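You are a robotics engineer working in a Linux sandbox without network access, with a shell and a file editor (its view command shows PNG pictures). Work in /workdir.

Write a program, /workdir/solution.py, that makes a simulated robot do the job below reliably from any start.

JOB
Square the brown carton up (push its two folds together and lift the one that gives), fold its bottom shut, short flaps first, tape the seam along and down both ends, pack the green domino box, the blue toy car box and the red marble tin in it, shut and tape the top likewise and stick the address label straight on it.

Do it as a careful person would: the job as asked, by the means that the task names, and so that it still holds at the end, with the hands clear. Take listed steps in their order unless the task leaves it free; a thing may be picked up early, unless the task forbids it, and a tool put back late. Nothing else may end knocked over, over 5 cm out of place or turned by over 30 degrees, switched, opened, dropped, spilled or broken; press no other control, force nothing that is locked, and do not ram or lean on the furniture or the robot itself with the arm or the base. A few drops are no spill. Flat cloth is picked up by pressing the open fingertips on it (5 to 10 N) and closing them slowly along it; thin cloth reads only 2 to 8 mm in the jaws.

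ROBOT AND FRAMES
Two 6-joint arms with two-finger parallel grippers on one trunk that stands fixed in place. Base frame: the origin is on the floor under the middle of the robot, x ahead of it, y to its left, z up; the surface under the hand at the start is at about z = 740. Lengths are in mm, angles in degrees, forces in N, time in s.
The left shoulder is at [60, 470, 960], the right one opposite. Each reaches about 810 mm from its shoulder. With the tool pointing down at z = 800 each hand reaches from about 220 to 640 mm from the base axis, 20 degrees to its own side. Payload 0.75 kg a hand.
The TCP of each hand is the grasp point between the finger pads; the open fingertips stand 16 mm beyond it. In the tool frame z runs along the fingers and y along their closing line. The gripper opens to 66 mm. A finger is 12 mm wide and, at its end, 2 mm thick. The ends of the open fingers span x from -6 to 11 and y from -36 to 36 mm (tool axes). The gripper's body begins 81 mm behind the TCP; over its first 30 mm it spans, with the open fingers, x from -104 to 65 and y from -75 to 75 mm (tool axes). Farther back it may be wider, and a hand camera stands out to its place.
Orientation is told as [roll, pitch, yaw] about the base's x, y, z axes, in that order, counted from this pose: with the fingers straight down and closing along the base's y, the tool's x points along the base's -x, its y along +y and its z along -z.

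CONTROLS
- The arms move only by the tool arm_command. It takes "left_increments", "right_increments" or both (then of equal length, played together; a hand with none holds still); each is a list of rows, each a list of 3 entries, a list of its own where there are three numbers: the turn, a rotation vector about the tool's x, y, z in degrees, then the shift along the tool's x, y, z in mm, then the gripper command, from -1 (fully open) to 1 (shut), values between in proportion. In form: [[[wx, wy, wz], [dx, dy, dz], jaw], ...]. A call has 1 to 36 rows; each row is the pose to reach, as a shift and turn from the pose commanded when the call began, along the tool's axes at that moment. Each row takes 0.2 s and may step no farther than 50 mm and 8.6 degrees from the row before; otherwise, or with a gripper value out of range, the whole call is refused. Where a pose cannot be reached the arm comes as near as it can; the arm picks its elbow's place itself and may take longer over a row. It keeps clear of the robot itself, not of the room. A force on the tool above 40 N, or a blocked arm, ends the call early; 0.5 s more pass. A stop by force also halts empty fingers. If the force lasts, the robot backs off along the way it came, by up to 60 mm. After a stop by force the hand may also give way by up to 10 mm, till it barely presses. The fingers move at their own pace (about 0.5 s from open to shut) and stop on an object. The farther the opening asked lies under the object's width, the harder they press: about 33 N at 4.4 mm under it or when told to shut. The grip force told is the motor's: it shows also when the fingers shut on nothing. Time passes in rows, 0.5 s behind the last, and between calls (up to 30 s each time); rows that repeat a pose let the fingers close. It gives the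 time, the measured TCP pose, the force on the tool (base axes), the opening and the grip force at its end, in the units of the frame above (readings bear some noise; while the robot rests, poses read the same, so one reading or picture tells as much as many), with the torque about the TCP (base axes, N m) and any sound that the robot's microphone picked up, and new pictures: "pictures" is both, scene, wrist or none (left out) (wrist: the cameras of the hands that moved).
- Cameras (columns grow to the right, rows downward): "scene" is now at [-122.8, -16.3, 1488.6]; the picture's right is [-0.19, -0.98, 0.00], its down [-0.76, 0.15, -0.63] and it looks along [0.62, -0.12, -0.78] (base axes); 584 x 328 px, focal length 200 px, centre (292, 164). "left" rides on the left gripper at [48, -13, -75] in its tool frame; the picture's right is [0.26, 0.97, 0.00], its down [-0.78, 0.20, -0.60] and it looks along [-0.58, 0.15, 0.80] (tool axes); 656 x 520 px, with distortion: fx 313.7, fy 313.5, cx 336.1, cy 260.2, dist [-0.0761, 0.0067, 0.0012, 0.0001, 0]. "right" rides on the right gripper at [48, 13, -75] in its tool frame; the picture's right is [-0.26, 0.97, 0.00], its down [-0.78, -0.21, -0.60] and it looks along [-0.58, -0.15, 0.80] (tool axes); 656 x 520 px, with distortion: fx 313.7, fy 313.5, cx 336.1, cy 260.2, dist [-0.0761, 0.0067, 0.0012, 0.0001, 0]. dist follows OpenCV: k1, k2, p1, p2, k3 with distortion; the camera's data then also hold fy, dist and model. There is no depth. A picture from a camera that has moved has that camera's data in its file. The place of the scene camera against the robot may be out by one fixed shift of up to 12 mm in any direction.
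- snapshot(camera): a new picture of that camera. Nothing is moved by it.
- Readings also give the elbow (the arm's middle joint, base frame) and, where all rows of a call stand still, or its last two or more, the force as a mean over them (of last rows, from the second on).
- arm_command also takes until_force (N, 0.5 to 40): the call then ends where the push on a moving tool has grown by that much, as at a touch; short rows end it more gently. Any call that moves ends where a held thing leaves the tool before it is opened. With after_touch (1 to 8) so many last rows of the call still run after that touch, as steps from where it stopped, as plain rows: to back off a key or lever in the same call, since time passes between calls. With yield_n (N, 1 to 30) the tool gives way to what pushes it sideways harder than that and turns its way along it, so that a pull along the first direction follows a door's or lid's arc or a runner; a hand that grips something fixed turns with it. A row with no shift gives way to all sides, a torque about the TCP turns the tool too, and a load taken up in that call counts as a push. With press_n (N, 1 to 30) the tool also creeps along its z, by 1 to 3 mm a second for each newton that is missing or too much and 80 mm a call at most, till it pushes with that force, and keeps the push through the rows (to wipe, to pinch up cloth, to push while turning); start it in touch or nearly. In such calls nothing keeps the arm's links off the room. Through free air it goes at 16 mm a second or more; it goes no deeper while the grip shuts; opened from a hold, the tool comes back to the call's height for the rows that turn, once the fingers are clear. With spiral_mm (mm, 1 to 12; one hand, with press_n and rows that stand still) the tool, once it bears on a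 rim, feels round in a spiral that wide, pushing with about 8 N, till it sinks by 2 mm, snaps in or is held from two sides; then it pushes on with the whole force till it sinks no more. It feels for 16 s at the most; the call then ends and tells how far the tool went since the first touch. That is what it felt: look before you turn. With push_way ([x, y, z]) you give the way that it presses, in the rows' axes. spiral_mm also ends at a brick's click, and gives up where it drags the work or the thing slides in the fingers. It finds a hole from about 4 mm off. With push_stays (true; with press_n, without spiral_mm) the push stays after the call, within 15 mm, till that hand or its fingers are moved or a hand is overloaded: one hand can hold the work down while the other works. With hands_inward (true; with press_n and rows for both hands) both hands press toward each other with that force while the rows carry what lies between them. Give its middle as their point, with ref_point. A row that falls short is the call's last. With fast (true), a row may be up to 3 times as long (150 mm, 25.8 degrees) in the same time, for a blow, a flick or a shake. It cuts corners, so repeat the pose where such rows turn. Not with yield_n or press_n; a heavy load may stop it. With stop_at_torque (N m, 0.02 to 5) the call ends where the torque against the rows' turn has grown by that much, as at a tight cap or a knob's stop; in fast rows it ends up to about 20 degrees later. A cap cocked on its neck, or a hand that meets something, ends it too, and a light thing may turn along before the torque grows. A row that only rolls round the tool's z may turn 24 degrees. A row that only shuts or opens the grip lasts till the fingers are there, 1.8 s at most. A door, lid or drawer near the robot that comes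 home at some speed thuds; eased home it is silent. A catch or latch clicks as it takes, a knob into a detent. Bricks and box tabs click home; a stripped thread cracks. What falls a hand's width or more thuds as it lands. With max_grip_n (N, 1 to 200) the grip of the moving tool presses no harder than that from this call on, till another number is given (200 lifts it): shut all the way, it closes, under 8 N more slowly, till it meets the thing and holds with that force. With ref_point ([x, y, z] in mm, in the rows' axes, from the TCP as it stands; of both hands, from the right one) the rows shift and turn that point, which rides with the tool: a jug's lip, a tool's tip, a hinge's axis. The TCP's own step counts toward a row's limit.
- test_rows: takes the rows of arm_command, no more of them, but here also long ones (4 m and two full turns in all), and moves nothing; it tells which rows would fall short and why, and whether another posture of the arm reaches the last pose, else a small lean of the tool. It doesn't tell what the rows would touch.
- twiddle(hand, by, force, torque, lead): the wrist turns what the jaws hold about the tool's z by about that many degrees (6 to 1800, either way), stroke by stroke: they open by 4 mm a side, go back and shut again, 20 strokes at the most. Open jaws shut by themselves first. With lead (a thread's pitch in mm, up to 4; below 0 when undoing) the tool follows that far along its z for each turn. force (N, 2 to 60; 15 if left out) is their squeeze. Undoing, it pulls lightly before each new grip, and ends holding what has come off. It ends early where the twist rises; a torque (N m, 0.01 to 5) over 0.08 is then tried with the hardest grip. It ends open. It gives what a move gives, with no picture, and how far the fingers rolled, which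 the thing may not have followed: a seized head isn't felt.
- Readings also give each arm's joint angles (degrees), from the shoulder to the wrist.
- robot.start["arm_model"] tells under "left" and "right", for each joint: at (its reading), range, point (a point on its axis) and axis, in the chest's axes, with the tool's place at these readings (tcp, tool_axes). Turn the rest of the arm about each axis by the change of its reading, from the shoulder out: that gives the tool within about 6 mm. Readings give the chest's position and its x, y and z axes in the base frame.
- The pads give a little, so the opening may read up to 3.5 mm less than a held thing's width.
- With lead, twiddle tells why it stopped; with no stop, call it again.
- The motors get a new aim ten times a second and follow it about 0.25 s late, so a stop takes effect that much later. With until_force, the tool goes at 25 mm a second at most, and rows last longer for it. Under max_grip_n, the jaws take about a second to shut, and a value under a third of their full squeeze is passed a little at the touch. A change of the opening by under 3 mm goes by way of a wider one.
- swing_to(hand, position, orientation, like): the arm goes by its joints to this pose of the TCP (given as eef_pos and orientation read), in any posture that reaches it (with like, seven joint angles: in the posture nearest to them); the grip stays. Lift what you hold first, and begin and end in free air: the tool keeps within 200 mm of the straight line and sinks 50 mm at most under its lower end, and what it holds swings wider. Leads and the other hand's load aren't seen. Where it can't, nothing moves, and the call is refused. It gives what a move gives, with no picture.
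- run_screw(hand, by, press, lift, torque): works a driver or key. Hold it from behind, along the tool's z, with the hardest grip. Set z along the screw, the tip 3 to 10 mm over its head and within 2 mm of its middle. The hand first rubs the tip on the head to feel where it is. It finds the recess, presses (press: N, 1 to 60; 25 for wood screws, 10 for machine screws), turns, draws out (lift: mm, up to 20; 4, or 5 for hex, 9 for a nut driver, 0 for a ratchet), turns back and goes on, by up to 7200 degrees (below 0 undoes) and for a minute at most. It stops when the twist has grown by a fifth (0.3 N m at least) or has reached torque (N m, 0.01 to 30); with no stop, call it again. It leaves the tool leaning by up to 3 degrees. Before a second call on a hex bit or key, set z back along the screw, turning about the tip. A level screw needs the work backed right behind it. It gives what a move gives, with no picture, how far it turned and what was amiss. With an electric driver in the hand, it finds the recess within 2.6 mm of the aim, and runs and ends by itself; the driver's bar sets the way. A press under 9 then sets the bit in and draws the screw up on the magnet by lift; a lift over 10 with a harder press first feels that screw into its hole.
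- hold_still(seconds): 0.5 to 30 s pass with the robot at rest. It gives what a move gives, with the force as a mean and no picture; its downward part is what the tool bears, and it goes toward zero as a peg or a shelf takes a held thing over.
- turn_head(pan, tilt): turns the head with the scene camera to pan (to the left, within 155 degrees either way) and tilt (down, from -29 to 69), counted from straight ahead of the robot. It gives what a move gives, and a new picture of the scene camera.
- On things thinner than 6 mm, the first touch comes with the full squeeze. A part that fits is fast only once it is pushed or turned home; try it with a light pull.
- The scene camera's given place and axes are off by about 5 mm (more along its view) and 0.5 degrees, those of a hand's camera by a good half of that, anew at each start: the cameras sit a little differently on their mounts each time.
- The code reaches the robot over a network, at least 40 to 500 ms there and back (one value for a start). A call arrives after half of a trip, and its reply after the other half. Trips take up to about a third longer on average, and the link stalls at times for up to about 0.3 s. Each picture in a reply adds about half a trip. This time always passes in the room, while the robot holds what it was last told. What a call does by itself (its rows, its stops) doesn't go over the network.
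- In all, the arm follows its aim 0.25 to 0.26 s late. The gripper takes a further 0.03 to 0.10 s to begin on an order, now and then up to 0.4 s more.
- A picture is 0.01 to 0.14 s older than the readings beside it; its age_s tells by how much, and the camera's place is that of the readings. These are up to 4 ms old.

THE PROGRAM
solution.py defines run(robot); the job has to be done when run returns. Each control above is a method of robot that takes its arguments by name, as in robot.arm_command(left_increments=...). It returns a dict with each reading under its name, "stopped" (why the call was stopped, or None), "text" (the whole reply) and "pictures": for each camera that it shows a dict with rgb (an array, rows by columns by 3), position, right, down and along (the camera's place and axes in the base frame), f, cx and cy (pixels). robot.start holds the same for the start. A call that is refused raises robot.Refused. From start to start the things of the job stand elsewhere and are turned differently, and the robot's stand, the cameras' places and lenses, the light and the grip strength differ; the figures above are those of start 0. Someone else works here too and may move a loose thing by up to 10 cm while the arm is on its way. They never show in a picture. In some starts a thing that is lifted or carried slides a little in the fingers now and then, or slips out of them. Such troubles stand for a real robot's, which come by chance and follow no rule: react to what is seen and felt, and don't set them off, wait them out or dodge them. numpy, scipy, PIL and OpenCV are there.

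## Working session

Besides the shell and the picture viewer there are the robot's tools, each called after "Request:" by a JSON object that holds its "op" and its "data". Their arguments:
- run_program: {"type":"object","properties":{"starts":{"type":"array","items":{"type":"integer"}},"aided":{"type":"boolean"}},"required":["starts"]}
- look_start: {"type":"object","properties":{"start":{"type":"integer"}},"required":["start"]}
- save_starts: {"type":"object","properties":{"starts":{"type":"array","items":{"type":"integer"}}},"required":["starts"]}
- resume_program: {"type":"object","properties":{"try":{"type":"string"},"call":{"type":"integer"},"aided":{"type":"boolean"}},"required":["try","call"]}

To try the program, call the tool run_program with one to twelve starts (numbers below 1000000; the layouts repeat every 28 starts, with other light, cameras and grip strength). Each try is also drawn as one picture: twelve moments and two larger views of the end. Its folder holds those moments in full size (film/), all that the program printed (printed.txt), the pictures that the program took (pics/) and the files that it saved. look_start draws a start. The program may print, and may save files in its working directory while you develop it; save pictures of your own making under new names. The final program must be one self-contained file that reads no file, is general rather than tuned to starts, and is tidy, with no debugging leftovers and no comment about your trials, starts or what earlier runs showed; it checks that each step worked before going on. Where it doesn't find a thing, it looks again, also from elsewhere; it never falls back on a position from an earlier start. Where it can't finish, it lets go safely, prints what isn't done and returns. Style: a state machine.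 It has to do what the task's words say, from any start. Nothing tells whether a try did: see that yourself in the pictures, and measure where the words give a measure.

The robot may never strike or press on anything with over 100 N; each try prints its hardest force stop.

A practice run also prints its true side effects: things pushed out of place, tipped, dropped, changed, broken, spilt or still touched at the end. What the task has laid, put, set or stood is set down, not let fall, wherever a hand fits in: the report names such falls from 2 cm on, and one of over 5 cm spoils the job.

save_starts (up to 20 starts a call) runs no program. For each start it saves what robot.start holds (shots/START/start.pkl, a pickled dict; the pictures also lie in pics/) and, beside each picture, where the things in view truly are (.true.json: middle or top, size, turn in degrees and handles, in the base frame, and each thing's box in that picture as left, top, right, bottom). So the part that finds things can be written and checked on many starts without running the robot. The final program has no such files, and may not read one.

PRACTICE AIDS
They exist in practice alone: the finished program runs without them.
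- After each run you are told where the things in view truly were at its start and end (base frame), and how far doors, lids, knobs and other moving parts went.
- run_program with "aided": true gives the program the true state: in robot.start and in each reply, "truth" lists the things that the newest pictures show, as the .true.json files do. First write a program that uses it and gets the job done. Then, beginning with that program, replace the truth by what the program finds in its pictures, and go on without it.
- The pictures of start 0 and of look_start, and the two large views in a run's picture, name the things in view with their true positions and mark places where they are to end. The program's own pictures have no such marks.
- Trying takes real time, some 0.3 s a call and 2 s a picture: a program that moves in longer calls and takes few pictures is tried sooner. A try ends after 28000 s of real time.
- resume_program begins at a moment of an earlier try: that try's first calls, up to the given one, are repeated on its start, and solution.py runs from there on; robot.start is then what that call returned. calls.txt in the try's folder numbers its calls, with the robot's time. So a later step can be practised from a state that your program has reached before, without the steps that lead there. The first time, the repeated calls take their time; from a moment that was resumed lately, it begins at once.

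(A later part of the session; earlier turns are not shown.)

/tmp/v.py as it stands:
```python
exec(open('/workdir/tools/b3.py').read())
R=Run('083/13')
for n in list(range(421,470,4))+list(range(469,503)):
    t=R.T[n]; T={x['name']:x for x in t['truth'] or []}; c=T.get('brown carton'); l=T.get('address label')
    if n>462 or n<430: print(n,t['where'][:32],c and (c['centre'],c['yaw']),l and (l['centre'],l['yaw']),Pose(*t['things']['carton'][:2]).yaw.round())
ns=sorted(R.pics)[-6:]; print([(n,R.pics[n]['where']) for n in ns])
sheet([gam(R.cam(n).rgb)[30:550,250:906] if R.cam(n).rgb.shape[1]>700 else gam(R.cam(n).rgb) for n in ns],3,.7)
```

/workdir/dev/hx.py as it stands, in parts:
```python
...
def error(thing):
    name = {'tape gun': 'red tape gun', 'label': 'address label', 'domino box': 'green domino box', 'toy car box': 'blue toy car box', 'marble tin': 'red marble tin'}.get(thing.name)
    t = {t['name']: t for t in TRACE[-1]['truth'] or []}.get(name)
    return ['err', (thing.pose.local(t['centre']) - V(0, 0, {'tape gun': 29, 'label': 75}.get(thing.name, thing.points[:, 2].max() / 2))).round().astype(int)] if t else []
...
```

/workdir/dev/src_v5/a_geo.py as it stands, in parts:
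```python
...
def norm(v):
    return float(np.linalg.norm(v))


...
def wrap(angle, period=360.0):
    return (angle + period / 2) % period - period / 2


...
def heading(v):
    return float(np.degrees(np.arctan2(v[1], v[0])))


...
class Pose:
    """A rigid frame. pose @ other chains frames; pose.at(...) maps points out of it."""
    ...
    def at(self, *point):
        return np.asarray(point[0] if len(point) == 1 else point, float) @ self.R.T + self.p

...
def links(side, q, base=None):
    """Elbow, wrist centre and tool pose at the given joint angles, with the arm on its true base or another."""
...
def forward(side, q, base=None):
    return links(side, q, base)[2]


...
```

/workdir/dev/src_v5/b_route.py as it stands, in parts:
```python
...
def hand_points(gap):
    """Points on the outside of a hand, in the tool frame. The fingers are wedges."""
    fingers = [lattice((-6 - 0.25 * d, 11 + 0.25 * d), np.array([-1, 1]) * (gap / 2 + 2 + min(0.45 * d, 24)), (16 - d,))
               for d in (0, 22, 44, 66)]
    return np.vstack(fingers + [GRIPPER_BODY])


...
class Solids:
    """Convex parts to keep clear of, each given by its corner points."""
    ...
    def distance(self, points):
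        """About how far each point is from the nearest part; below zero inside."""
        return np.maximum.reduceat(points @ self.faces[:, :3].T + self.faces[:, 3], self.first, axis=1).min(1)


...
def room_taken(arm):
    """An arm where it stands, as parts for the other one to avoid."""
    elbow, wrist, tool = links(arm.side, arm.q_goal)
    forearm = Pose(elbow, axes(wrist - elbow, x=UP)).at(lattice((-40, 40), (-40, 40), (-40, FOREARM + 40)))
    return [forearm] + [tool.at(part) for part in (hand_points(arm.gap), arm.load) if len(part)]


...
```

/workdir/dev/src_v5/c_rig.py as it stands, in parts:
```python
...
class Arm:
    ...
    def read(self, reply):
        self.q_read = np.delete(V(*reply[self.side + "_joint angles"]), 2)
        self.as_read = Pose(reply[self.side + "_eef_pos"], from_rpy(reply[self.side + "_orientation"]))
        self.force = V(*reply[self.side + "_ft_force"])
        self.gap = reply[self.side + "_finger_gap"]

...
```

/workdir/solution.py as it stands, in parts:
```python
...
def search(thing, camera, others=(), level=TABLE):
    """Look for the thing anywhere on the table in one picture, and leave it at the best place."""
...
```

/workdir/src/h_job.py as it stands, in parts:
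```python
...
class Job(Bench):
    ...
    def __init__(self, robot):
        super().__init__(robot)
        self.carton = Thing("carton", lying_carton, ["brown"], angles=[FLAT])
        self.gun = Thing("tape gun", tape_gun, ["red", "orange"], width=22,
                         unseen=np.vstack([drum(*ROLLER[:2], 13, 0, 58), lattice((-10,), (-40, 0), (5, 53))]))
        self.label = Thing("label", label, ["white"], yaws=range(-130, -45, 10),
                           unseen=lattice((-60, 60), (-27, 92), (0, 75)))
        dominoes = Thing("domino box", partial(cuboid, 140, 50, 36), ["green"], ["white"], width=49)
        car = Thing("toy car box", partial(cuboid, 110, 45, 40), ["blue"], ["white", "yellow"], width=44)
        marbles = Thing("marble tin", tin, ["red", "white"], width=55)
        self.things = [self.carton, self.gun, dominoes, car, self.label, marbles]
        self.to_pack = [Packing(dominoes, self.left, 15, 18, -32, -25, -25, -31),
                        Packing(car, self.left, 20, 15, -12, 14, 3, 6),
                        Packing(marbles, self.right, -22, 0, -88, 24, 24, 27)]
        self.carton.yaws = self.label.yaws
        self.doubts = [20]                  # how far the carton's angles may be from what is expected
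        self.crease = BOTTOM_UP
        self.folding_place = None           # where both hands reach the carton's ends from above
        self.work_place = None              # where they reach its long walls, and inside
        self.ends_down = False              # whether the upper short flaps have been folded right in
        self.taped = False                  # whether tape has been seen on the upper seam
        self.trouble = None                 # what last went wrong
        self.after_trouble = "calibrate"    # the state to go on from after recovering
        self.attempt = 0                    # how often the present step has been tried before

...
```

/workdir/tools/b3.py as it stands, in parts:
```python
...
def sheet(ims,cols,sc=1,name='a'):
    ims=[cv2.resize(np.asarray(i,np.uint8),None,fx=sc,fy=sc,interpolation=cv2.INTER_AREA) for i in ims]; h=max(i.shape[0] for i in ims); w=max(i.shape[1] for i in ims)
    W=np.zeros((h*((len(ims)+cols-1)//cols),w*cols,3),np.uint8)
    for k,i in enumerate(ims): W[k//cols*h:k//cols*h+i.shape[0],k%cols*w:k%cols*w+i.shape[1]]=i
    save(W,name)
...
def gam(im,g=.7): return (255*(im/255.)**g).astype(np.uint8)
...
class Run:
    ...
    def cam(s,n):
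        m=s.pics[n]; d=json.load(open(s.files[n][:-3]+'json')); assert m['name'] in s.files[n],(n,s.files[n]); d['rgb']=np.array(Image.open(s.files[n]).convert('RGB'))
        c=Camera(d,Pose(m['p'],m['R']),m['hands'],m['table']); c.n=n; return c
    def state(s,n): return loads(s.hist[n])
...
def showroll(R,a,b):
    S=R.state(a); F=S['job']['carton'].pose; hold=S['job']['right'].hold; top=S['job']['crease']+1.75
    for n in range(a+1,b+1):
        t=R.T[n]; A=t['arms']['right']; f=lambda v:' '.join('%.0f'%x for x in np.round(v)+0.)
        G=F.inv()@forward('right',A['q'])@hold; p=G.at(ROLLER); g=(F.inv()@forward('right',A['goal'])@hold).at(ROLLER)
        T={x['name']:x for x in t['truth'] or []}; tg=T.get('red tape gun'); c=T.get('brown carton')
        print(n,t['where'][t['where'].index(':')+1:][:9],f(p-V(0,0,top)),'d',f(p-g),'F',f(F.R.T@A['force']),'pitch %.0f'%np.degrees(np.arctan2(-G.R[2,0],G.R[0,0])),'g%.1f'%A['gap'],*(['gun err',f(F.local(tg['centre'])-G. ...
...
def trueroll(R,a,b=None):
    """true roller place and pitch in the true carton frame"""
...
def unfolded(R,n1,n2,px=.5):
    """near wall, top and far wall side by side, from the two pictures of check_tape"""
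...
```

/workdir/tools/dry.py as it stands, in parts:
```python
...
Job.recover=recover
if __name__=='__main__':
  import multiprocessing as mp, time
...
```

View /workdir/view/a.png

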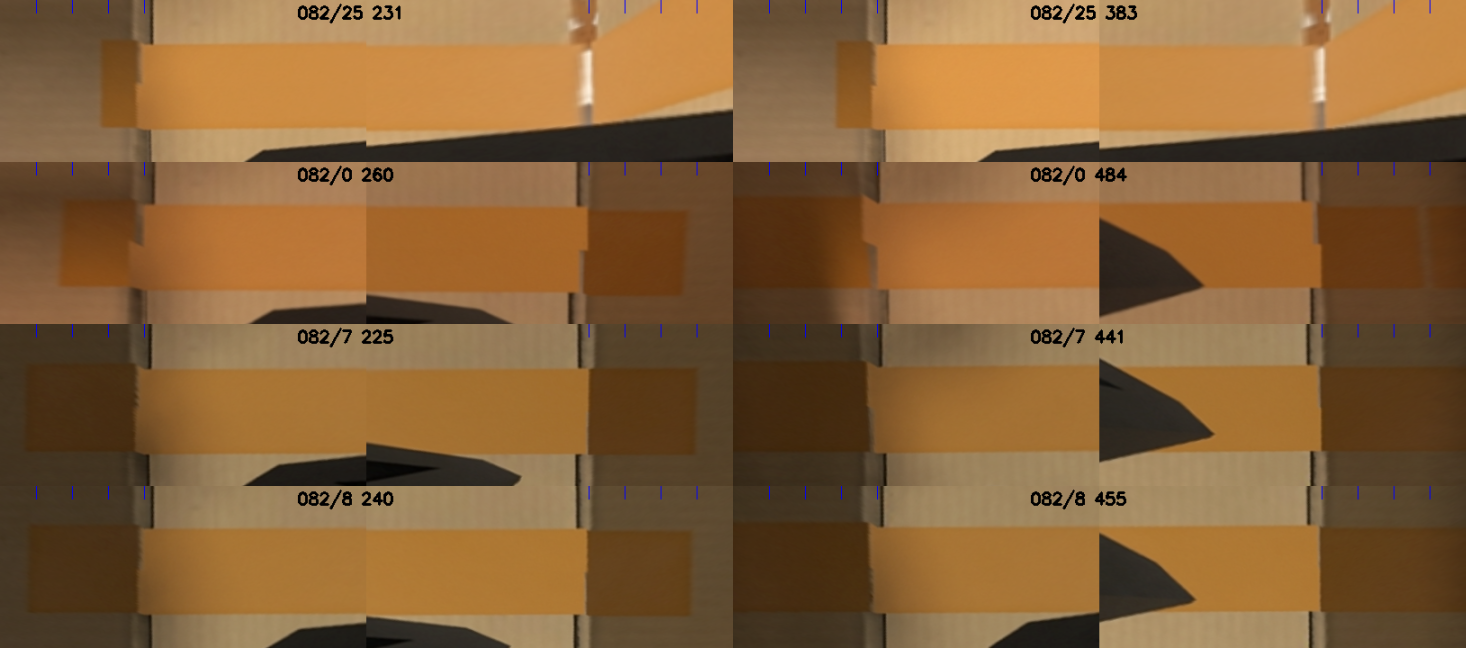

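```bash
cd /workdir && sed -i 's/Pose(\*t\[.things.\]\[.carton.\]\[:2\]).yaw.round()/round(Pose(*t["things"]["carton"][:2]).yaw)/; s/list(range(421,470,4))+list(range(469,503))/list(range(463,503,3))/' /tmp/v.py && python3 /tmp/v.py
```

```text
463 inspect:1384 look_at_carton>pict ([331.0, -145.0, 792.0], 139.0) ([534.0, 209.0, 815.0], -61.0) -42
466 check_tape:1862 view>point_camer ([331.0, -145.0, 792.0], 139.0) ([534.0, 209.0, 815.0], -61.0) -41
469 check_tape:1862 view>picture ([331.0, -145.0, 792.0], 139.0) ([534.0, 209.0, 815.0], -61.0) -41
472 stick_label:1938 travel>glide ([331.0, -145.0, 792.0], 139.0) ([534.0, 209.0, 815.0], -61.0) -41
475 stick_label:1940 move>run ([331.0, -145.0, 792.0], 139.0) ([534.0, 209.0, 815.0], -61.0) -41
478 stick_label:1943 move>run ([331.0, -145.0, 792.0], 139.0) ([533.0, 210.0, 825.0], -60.0) -41
481 stick_label:1946 travel>glide ([315.0, -170.0, 792.0], 152.0) ([371.0, 27.0, 863.0], 56.0) -41
484 stick_label:1949 move>run ([315.0, -171.0, 792.0], 152.0) ([386.0, -85.0, 867.0], -131.0) -41
487 stick_label:1952 press>run ([315.0, -170.0, 792.0], 152.0) ([384.0, -83.0, 863.0], -131.0) -41
490 stick_label:1955 move>run ([315.0, -171.0, 792.0], 152.0) ([380.0, -79.0, 847.0], -131.0) -41
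493 stick_label:1959 move>run ([315.0, -171.0, 792.0], 152.0) ([380.0, -79.0, 845.0], -131.0) -41
496 stick_label:1959 move>run ([315.0, -171.0, 792.0], 152.0) ([380.0, -79.0, 845.0], -131.0) -41
499 check_label:1967 view>point_came ([315.0, -171.0, 792.0], 152.0) ([380.0, -79.0, 845.0], -131.0) -41
502 check_label:1974 park>travel ([315.0, -171.0, 792.0], 152.0) ([380.0, -79.0, 845.0], -131.0) -41
[(464, 'inspect:1384 look_at_carton'), (465, 'inspect:1384 look_at_carton'), (467, 'check_tape:1862 view'), (469, 'check_tape:1862 view'), (471, 'stick_label:1934 locate>view'), (500, 'check_label:1967 view')]
```

```bash
cd /workdir && cat > /tmp/v.py <<'EOF'
exec(open('/workdir/tools/b3.py').read())
for r,a,b in (('083/13',472,484),('083/10',498,512)):
  R=Run(r); J=R.state(max(k for k in R.hist if k<=a))['job']; S=Solids(J['carton'].room_taken()); print(J['carton'].angles)
  for n in range(a,b):
    t=R.T[n]; T={x['name']:x for x in t['truth'] or []}; c=T.get('brown carton'); l=T.get('address label'); A=t['arms']['left']; B=t['arms']['right']
    cl=lambda s,A:round(min(S.distance(links(s,A['q'])[2].at(hand_points(A['gap']))).min(),S.distance(np.linspace(*links(s,A['q'])[:2],6)).min()-40))
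    print(n,t['where'][12:28],t['name'][:5],c and (c['centre'][:2],c['yaw']),l and (l['centre'],l['yaw']),A['q'].round(),cl('left',A),cl('right',B),*t['extra'])
EOF
python3 /tmp/v.py
```

```text
[-0.8 95.  95.  90.  90. ]
472 1938 travel>glid arm_c ([331.0, -145.0], 139.0) ([534.0, 209.0, 815.0], -61.0) [ 55.  17. 124. -91.  54. -85.] 86 81
473 1938 travel>glid arm_c ([331.0, -145.0], 139.0) ([534.0, 209.0, 815.0], -61.0) [  57.   35.  113.  -97.   57. -117.] 31 82
474 1939 settle>run arm_c ([331.0, -145.0], 139.0) ([534.0, 209.0, 815.0], -61.0) [  57.   35.  113.  -97.   57. -117.] 31 82
475 1940 move>run arm_c ([331.0, -145.0], 139.0) ([534.0, 209.0, 815.0], -61.0) [  52.   40.  108. -101.   55. -116.] 46 82
476 1941 settle>run arm_c ([331.0, -145.0], 139.0) ([534.0, 209.0, 815.0], -61.0) [  51.   40.  108. -102.   54. -117.] 46 82
477 1942 grip>run arm_c ([331.0, -145.0], 139.0) ([535.0, 210.0, 822.0], -60.0) [  51.   39.  108. -101.   55. -117.] 50 82
478 1943 move>run arm_c ([331.0, -145.0], 139.0) ([533.0, 210.0, 825.0], -60.0) [  51.   37.  109. -100.   54. -119.] 53 82
479 1944 move>run arm_c ([331.0, -145.0], 139.0) ([516.0, 199.0, 839.0], -60.0) [  53.   33.  110.  -96.   55. -124.] 40 83
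480 1945 move>run arm_c ([331.0, -145.0], 139.0) ([487.0, 182.0, 912.0], -60.0) [  58.   22.  109.  -85.   58. -137.] 70 83
481 1946 travel>glid arm_c ([315.0, -170.0], 152.0) ([371.0, 27.0, 863.0], 56.0) [ 58.  21. 105. -38.  19. -16.] 33 83
482 1946 travel>glid arm_c ([315.0, -171.0], 152.0) ([384.0, -84.0, 935.0], -131.0) [ 60.  23. 102.  -2. -11. 101.] 73 83
483 1947 move>run arm_c ([315.0, -171.0], 152.0) ([383.0, -83.0, 880.0], -131.0) [ 60.  30. 104.  -2. -20. 100.] 23 83
[-0.5 95.  95.  90.  90. ]
498 862 view>picture snaps ([330.0, -142.0], 139.0) ([605.0, 184.0, 815.0], -65.0) [ 47.  11.  76.  14.  78. -20.] 200 79
499 1934 locate>view arm_c ([330.0, -142.0], 139.0) ([605.0, 184.0, 815.0], -65.0) [19. 33. 62. 20. 70. 72.] 207 80
500 1934 locate>view snaps ([330.0, -142.0], 139.0) ([605.0, 184.0, 815.0], -65.0) [19. 33. 62. 20. 70. 72.] 207 80
501 1938 travel>glid arm_c ([330.0, -142.0], 139.0) ([605.0, 184.0, 815.0], -65.0) [ 44.  23. 107. -78.  49. -63.] 77 80
502 1938 travel>glid arm_c ([330.0, -142.0], 139.0) ([605.0, 184.0, 815.0], -65.0) [  49.   39.  102. -102.   50. -123.] 46 80
503 1940 move>run arm_c ([330.0, -142.0], 139.0) ([605.0, 184.0, 815.0], -65.0) [  45.   45.   95. -104.   47. -125.] 37 80
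504 1942 grip>run arm_c ([330.0, -142.0], 139.0) ([606.0, 185.0, 822.0], -63.0) [  45.   44.   94. -105.   47. -125.] 37 80
505 1943 move>run arm_c ([330.0, -142.0], 139.0) ([604.0, 187.0, 824.0], -63.0) [  45.   43.   95. -103.   46. -127.] 44 80
506 1944 move>run arm_c ([330.0, -142.0], 139.0) ([585.0, 176.0, 839.0], -63.0) [  47.   38.   97.  -99.   47. -131.] 60 80
507 1945 move>run arm_c ([330.0, -142.0], 139.0) ([557.0, 162.0, 912.0], -63.0) [  51.   28.   98.  -88.   49. -143.] 71 80
508 1946 travel>glid arm_c ([309.0, -151.0], 133.0) ([425.0, -18.0, 880.0], 62.0) [ 55.  23. 100. -36.  12.  -8.] 50 81
509 1946 travel>glid arm_c ([309.0, -151.0], 133.0) ([380.0, -84.0, 936.0], -133.0) [ 60.  22. 103.  -4. -12. 102.] 75 81
510 1947 move>run arm_c ([309.0, -151.0], 133.0) ([381.0, -82.0, 881.0], -132.0) [ 60.  28. 105.  -2. -20.  99.] 25 81
511 1949 move>run arm_c ([309.0, -151.0], 133.0) ([382.0, -85.0, 866.0], -133.0) [ 60.  31. 105.  -2. -22. 100.] 11 81
```

```bash
cd /workdir && grep -A14 "^#253" runs/083_start5/printed.txt | cut -c1-150; cat > /tmp/v.py <<'EOF'
exec(open('/workdir/tools/b3.py').read())
R=Run('083/5')
for n in range(254,275):
    t=R.T[n]; T={x['name']:x for x in t['truth'] or []}; l=T.get('green domino box'); A=t['arms']['left']; P=forward('left',A['q'])
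    print(n,t['where'][10:34],l and (l['centre'],l['yaw']),P.p.round(),(P.p-forward('left',A['goal']).p).round(),A['force'].round(),A['gap'],*t['extra'])
ns=[n for n in sorted(R.pics) if 253<n<275][:3]; print([(n,R.pics[n]['where']) for n in ns])
ims=[gam(R.cam(n).rgb) for n in ns]
R=Run('083/6'); ns=[n for n in sorted(R.pics) if n in range(267,274)][:2]+[n for n in sorted(R.pics) if n>500][:1]; print(ns)
ims+=[gam(R.cam(n).rgb) for n in ns]
sheet(ims,3,.7)
EOF
python3 /tmp/v.py
```

```text
#253 t621    confirm carton q0.87 s0.87 d [5 4 0] [0 0 0] [0 0 2 0 5]
#253 t621 == pack [395 -70] -40 [0 0 2 0 5] | truth [ 342 -136  792] yaw 140.0 tilt 90 bb=90 bt=1 bw=91 fb=90 lb=95 lw=89 rb=95 rw=89
#255 t626    confirm domino box q1.00 s0.96 d [2 2 0] [ 0  0 -1] err [-5 -3  0]
#258 t632    has_moved domino box q1.00 s0.92 d [-1  0  0] [0 0 0] err [-4 -2  0]
#264 t643    confirm domino box q1.00 s0.96 d [0 0 0] [ 0  0 -1] err [-4 -3  0]
#267 t649    has_moved domino box q1.00 s0.92 d [-1  1  0] [0 0 0] err [-3 -3  0]
#273 t661    confirm domino box q1.00 s0.96 d [-2  0  0] [0 0 0] err [-4 -2  0]
#278 t670    has_moved domino box q1.00 s0.92 d [0 1 0] [0 0 0] err [-4 -3  0]
#285 t682    confirm domino box q1.00 s0.96 d [-1  0  0] [ 0  0 -1] err [-4 -2  0]
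#289 t689    has_moved domino box q1.00 s0.92 d [1 0 0] [0 0 0] err [-4 -3  0]
pack: the domino box could not be picked up
#293 t697 == recover [395 -70] -40 [0 0 2 0 5] | truth [ 342 -136  792] yaw 140.0 tilt 90 bb=90 bt=1 bw=91 fb=90 lb=95 lw=89 rb=95 rw=89
#301 t713    confirm carton q0.87 s0.89 d [0 0 0] [0 0 0] [ 0  0  2 -1  5]
#301 t713 == pack [395 -71] -41 [ 0  0  2 -1  5] | truth [ 342 -136  792] yaw 140.0 tilt 90 bb=90 bt=1 bw=91 fb=90 lb=95 lw=89 rb=95 rw=89
#303 t718    confirm domino box q1.00 s0.96 d [0 1 0] [0 0 0] err [-3 -3  0]
#308 t727    has_moved domino box q1.00 s0.92 d [ 0 -1  0] [0 0 0] err [-3 -2  0]
254 pick_up>locate ([364.0, 148.0, 758.0], -13.0) [342. 150. 915.] [-1. -2. -0.] [ 2. -3.  1.] 65.5
255 pick_up>locate ([364.0, 148.0, 758.0], -13.0) [342. 150. 915.] [-1. -2. -0.] [ 2. -3.  1.] 65.5
256 pick_up>travel ([364.0, 148.0, 758.0], -13.0) [373. 144. 846.] [1. 0. 1.] [ 0.  0. -0.] 65.5
257 pick_up>glide ([364.0, 148.0, 758.0], -13.0) [373. 143. 807.] [ 1. -1. -0.] [-3.  6.  1.] 65.5
258 pick_up>picture ([364.0, 148.0, 758.0], -13.0) [373. 143. 807.] [ 1. -1. -0.] [-3.  6.  1.] 65.5
259 pick_up>glide ([364.0, 148.0, 758.0], -13.0) [371. 143. 775.] [-1. -0. -1.] [-2.  4.  1.] 65.5
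260 pick_up>grip ([364.0, 148.0, 758.0], -14.0) [372. 142. 775.] [-0. -1. -1.] [-2.  2.  3.] 55.7
261 pick_up>grip ([364.0, 148.0, 758.0], -14.0) [372. 142. 775.] [-0. -1. -1.] [ 1. -2.  1.] 66.1
262 pick_up>rise ([364.0, 148.0, 758.0], -14.0) [371. 142. 845.] [-1. -2. -0.] [ 3. -4. -3.] 66.1
263 pick_up>locate ([364.0, 148.0, 758.0], -14.0) [338. 148. 915.] [-1. -1.  0.] [-2.  1. -2.] 66.1
264 pick_up>locate ([364.0, 148.0, 758.0], -14.0) [338. 148. 915.] [-1. -1.  0.] [-2.  1. -2.] 66.1
265 pick_up>travel ([364.0, 148.0, 758.0], -14.0) [372. 143. 846.] [-0. -0.  0.] [ 2. -1. -2.] 66.1
266 pick_up>glide ([364.0, 148.0, 758.0], -14.0) [372. 143. 808.] [-0. -0.  0.] [-4.  4.  3.] 66.1
267 pick_up>picture ([364.0, 148.0, 758.0], -14.0) [372. 143. 808.] [-0. -0.  0.] [-4.  4.  3.] 66.1
268 pick_up>glide ([364.0, 148.0, 758.0], -14.0) [372. 143. 776.] [-1.  0.  0.] [-2.  3.  3.] 66.1
269 pick_up>grip ([365.0, 147.0, 758.0], -15.0) [372. 142. 776.] [ 0. -1.  1.] [-3.  5.  3.] 56.1
270 pick_up>grip ([365.0, 147.0, 758.0], -15.0) [373. 142. 776.] [ 0. -1.  1.] [ 0.  0. -0.] 65.9
271 pick_up>rise ([365.0, 147.0, 758.0], -15.0) [373. 142. 845.] [ 0. -1. -0.] [ 5. -5. -2.] 65.9
272 pick_up>locate ([365.0, 147.0, 758.0], -15.0) [340. 150. 914.] [ 0.  0. -1.] [ 4. -3.  1.] 65.9
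273 pick_up>locate ([365.0, 147.0, 758.0], -15.0) [340. 150. 914.] [ 0.  0. -1.] [ 4. -3.  1.] 65.9
274 pick_up>travel ([365.0, 147.0, 758.0], -15.0) [374. 142. 846.] [-0. -0.  0.] [-1.  1. -1.] 65.9
[(255, 'pack:1876 pick_up>locate'), (258, 'pack:1876 pick_up'), (264, 'pack:1876 pick_up>locate')]
[267, 269, 502]
```

View /workdir/view/a.png

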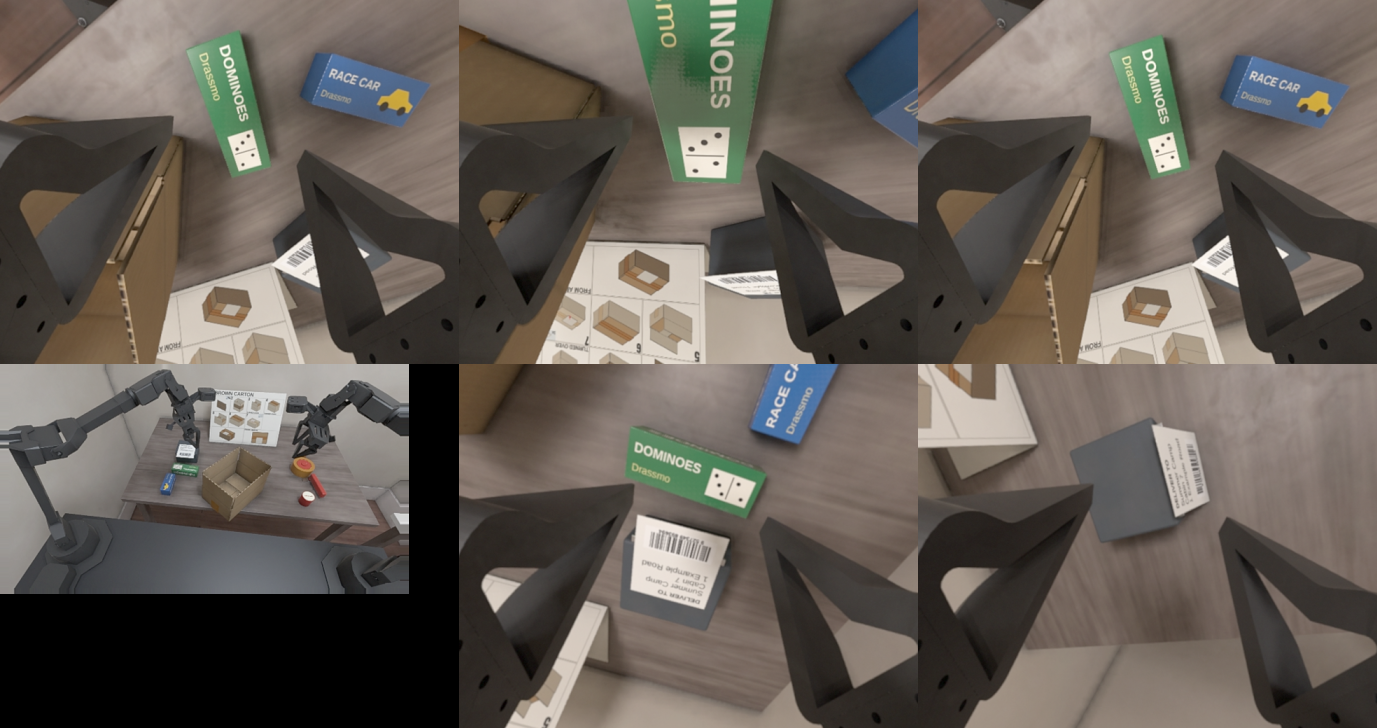

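```bash
cd /workdir && cat > /tmp/v.py <<'EOF'
exec(open('/workdir/tools/b3.py').read())
NM={'tape gun': 'red tape gun','domino box': 'green domino box', 'toy car box': 'blue toy car box'}
for d in sorted(glob.glob('/workdir/runs/08[23]_start*')):
    r=d.split('/')[-1].replace('_start','/'); R=Run(r); out=[]
    for n,t in R.T.items():
        if 'pick_up>grip' in t['where']:
            side='right' if 'gun' in t['where'] else 'left'; A=t['arms'][side]
            if A['gap']>60: continue
            P=forward(side,A['q'])
            for k in NM:
                if k in t['things'] and norm(t['things'][k][0][:2]-P.p[:2])<60:
                    sk=wrap(heading(P.R[:,1])-90-Pose(*t['things'][k][:2]).yaw,180); y=[[x['yaw'] for x in R.T[m]['truth'] if x['name']==NM[k]] for m in (n-1,n)]
                    out.append('%s %.0f g%.0f %s'%(k[:3],sk,A['gap'],'%+.0f'%(y[1][0]-y[0][0]) if all(y) else ''))
    print(r,' | '.join(out[:6]))
EOF
python3 /tmp/v.py
```

```text
082/0 tap 5 g22 +5 | dom -0 g50 +0 | toy -0 g43 -1 | tap 0 g22 +0
082/14 tap 0 g22 -1 | dom 0 g49 +1 | toy 12 g45 +3 | tap -0 g22 +0
082/2 tap -1 g22 +0 | dom -0 g49 +0 | toy -0 g43 +0 | tap -0 g22 +0
082/25 tap -0 g22 +0 | tap 0 g22 +0 | tap -0 g22 +1 | tap 0 g22 +0 | tap 0 g22 +0
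082/7 tap -18 g22 -16 | dom -0 g49 +0 | toy -0 g43 -1 | tap 0 g22 +1
082/8 tap 0 g22 +0 | dom -0 g49 +0 | toy -0 g43 +0 | tap 0 g22 +0
083/0 tap 6 g22 +5 | dom 0 g50 +1 | toy 0 g43 +0 | tap 6 g22 +2
083/1 tap 0 g22 +0 | dom -0 g49 +0 | toy -0 g43 +0 | tap 0 g22 +0
083/10 tap -0 g22 +0 | dom -0 g50 +0 | toy -0 g43 +0 | tap 0 g22 +0 | tap -0 g22 +0
083/11 tap -0 g22 +0 | dom 0 g49 +0 | toy 0 g44 +0 | tap -0 g22 +0
083/12 tap 0 g22 +1 | dom -0 g49 +0 | toy -0 g43 +0 | tap 0 g22 +0
083/13 tap -0 g22 +0 | dom 0 g50 +0 | toy -0 g43 -1 | tap -0 g22 +0
083/25 tap 0 g22 +0 | dom 0 g50 +0 | toy -0 g44 +0 | tap 0 g22 +0 | tap -0 g22 -1 | tap -0 g22 +0
083/4 tap -0 g22 +0 | dom 0 g50 +0 | toy 0 g43 +0 | tap -0 g22 -1
083/5 tap 12 g22 +11 | dom -18 g56 -1 | dom -18 g56 -1 | dom -18 g56 -1 | dom -18 g56 +0 | dom -18 g56 -1
083/6 tap 0 g22 +0 | dom -18 g56 -1 | dom -0 g50 +0 | toy 0 g43 +0 | tap 0 g22 +0
083/8 tap 0 g22 +0 | dom 0 g50 +0 | toy 0 g43 +0 | tap 0 g22 +1
083/9 tap 0 g22 +0 | dom -0 g50 +0 | toy 0 g43 +0 | tap -0 g22 +0
```

```bash
cd /workdir && grep -n "" solution.py | sed -n '1812p;1823p;1832p;1834,1837p' | cut -c1-120; cat > /tmp/v.py <<'EOF'
exec(open('/workdir/tools/b3.py').read())
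import io, contextlib
def tr(r,ks,pat):
    R=Run(r); print(r)
    for a in ks:
        f=io.StringIO()
        with contextlib.redirect_stdout(f): trueroll(R,a)
        for l in f.getvalue().split('\n'):
            if re.search(pat,l): print(re.sub(r'\| read[^|]*','',l).replace(' roll goal',''))
if __name__=='__main__':
  tr('083/25',[182,411,481,551],r' 18(29|32|34|35|36|37) ')
  tr('083/10',[381],r' 18(0[7-9]|1\d|2[0-3]) ')
  def near(r):
    R=Run(r); ns=[n for n,p in R.pics.items() if 'check_tape' in p['where']]; out=[]
    for n in ns:
        if n-2 not in ns: out.append(cv2.putText(unfolded(R,n,n+2 if n+2 in ns else n),'%s %d'%(r,n),(330,20),0,.6,(0,0,0),2))
    return out
  sheet(near('083/25')+near('083/10')[1:],2,.8)
EOF
python3 /tmp/v.py; cp /tmp/v.py tools/tr.py
```

```text
1812:            roll(far, top, steep, -force, 3)
1823:        if roll(END - 12, riding + 1, 110, -3, -7)[1] < top - 3:
1832:            roll(-wall - 12, top, shallow, 0, 0, step=12, spin=6)
1834:            roll(-wall, top - 3, shallow, force - 1, 0, hold=1)
1835:            near, _ = roll(-wall, top - 20, shallow, force, 0)
1836:            roll(near, foot + 6, shallow + 2, force, 0, hold=1)
1837:            roll(near, foot - 3, 40, force, 0, spin=3)
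083/25
203 1829 -145 5 10 66 | true -152 -16 -11 67 ax 0 4 | F 5 -6 -7 g21.7 rip, rip
204 1832 -147 5 0 20 | true -149 -8 -5 22 ax -0 1 | F 9 -7 -4 g21.7
205 1834 -135 5 -3 20 | true -137 -12 -29 29 ax -6 -1 | F -12 8 -7 g23.2 rip
206 1835 -135 5 -20 20 | true -137 -12 -46 31 ax -6 -1 | F -6 1 -1 g24.1
207 1836 -122 0 -39 22 | true -137 -19 -77 37 ax -9 -1 | F -11 6 -5 g24.6 rip
208 1837 -122 0 -48 40 | true -144 -17 -70 54 ax -8 1 | F -12 6 -4 g24.7
211 1832 -147 5 0 20 | true -161 -2 -24 29 ax 2 -0 | F 7 -7 -3 g23.6
212 1834 -135 5 -3 20 | true -135 -1 -33 31 ax -2 -1 | F -11 7 -6 g23.7 rip
213 1835 -135 5 -20 20 | true -136 -5 -51 32 ax -4 -1 | F -5 1 -1 g24.1 rip
214 1836 -120 0 -39 22 | true -139 -15 -85 40 ax -11 -3 | F -13 8 -6 g25.7
215 1837 -120 0 -48 40 | true -150 -13 -73 57 ax -11 -1 | F -14 6 -2 g25.7
218 1832 -147 5 0 20 | true -157 7 -23 28 ax 4 -2 | F 7 -6 -4 g23.3
219 1834 -135 5 -3 20 | true -136 0 -44 35 ax -5 -4 | F -11 8 -6 g25.0 rip
220 1835 -135 5 -20 20 | true -135 -1 -60 35 ax -6 -5 | F -7 1 -2 g25.0
221 1836 -116 0 -39 22 | true -140 -12 -94 44 ax -13 -6 | F -15 7 -6 g27.4
222 1837 -116 0 -48 40 | true -158 -10 -75 61 ax -14 -3 | F -15 6 -1 g27.4
431 1829 -145 5 11 66 | true -148 -12 -10 67 ax 2 4 | F 4 -6 -5 g21.8 rip, rip
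432 1832 -147 5 0 28 | true -148 -2 -7 30 ax -1 0 | F 7 -6 -2 g21.8
433 1834 -135 5 -3 28 | true -134 -5 -27 36 ax -4 -0 | F -11 7 -6 g23.0
434 1835 -135 5 -20 28 | true -134 -5 -42 37 ax -4 -0 | F -5 2 -1 g23.1
435 1836 -124 5 -39 30 | true -135 -11 -72 44 ax -8 -0 | F -11 7 -8 g24.4
436 1837 -124 5 -48 40 | true -141 -11 -71 53 ax -8 1 | F -11 6 -6 g24.4 snap
502 1829 -145 5 11 66 | true -149 -10 -9 67 ax 1 3 | F 6 -6 -6 g22.1 rip, rip
503 1832 -147 5 0 28 | true -147 -3 -7 30 ax 1 1 | F 8 -6 -3 g22.1
504 1834 -135 5 -3 28 | true -133 -4 -26 36 ax -3 -0 | F -10 7 -8 g23.1 rip
505 1835 -135 5 -20 28 | true -134 -3 -45 37 ax -4 -1 | F -4 0 -1 g23.2
506 1836 -123 0 -39 30 | true -136 -14 -74 44 ax -10 -0 | F -4 0 -1 g24.6
507 1837 -123 0 -48 40 | true -143 -14 -72 54 ax -9 1 | F -12 7 -4 g24.7
572 1829 -145 5 12 66 | true -147 -14 -10 67 ax 1 4 | F 4 -7 -5 g21.8 rip
573 1832 -147 5 0 28 | true -145 -4 -6 30 ax -0 1 | F 7 -7 -3 g21.8
574 1834 -135 5 -3 28 | true -133 -6 -28 37 ax -5 0 | F -11 5 -8 g23.5
575 1835 -135 5 -20 28 | true -133 -5 -45 37 ax -6 -1 | F -5 0 -2 g23.6
576 1836 -122 0 -39 30 | true -136 -17 -73 44 ax -12 0 | F -6 1 0 g24.7
577 1837 -122 0 -48 40 | true -143 -19 -72 54 ax -11 2 | F -12 6 -5 g24.8 snap
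083/10
386 1807 149 0 -40 135 | true 147 -1 -42 136 ax 0 0 | F -7 -6 -2 g21.9
387 1810 135 0 -40 135 | true 136 -1 -45 135 ax -0 -0 | F 9 7 -8 g21.9
388 1811 135 0 -40 135 | true 137 -3 -53 133 ax 1 -1 | F 11 5 -7 g22.0 rip
389 1812 138 0 0 135 | true 136 1 -9 132 ax 1 -1 | F 3 1 -9 g22.3 snap, rip, snap, rip
390 1820 135 0 13 135 | true 121 2 12 135 ax 1 -1 | F 1 3 -8 g22.1
391 1820 135 0 19 135 | true 121 2 19 135 ax 1 -1 | F 0 0 -8 g22.0
392 1822 117 0 14 118 | true 109 1 12 119 ax 1 -1 | F 6 8 -4 g22.0
393 1823 112 0 13 110 | true 98 1 12 113 ax -1 -0 | F 5 7 1 g22.0 snap, rip
```

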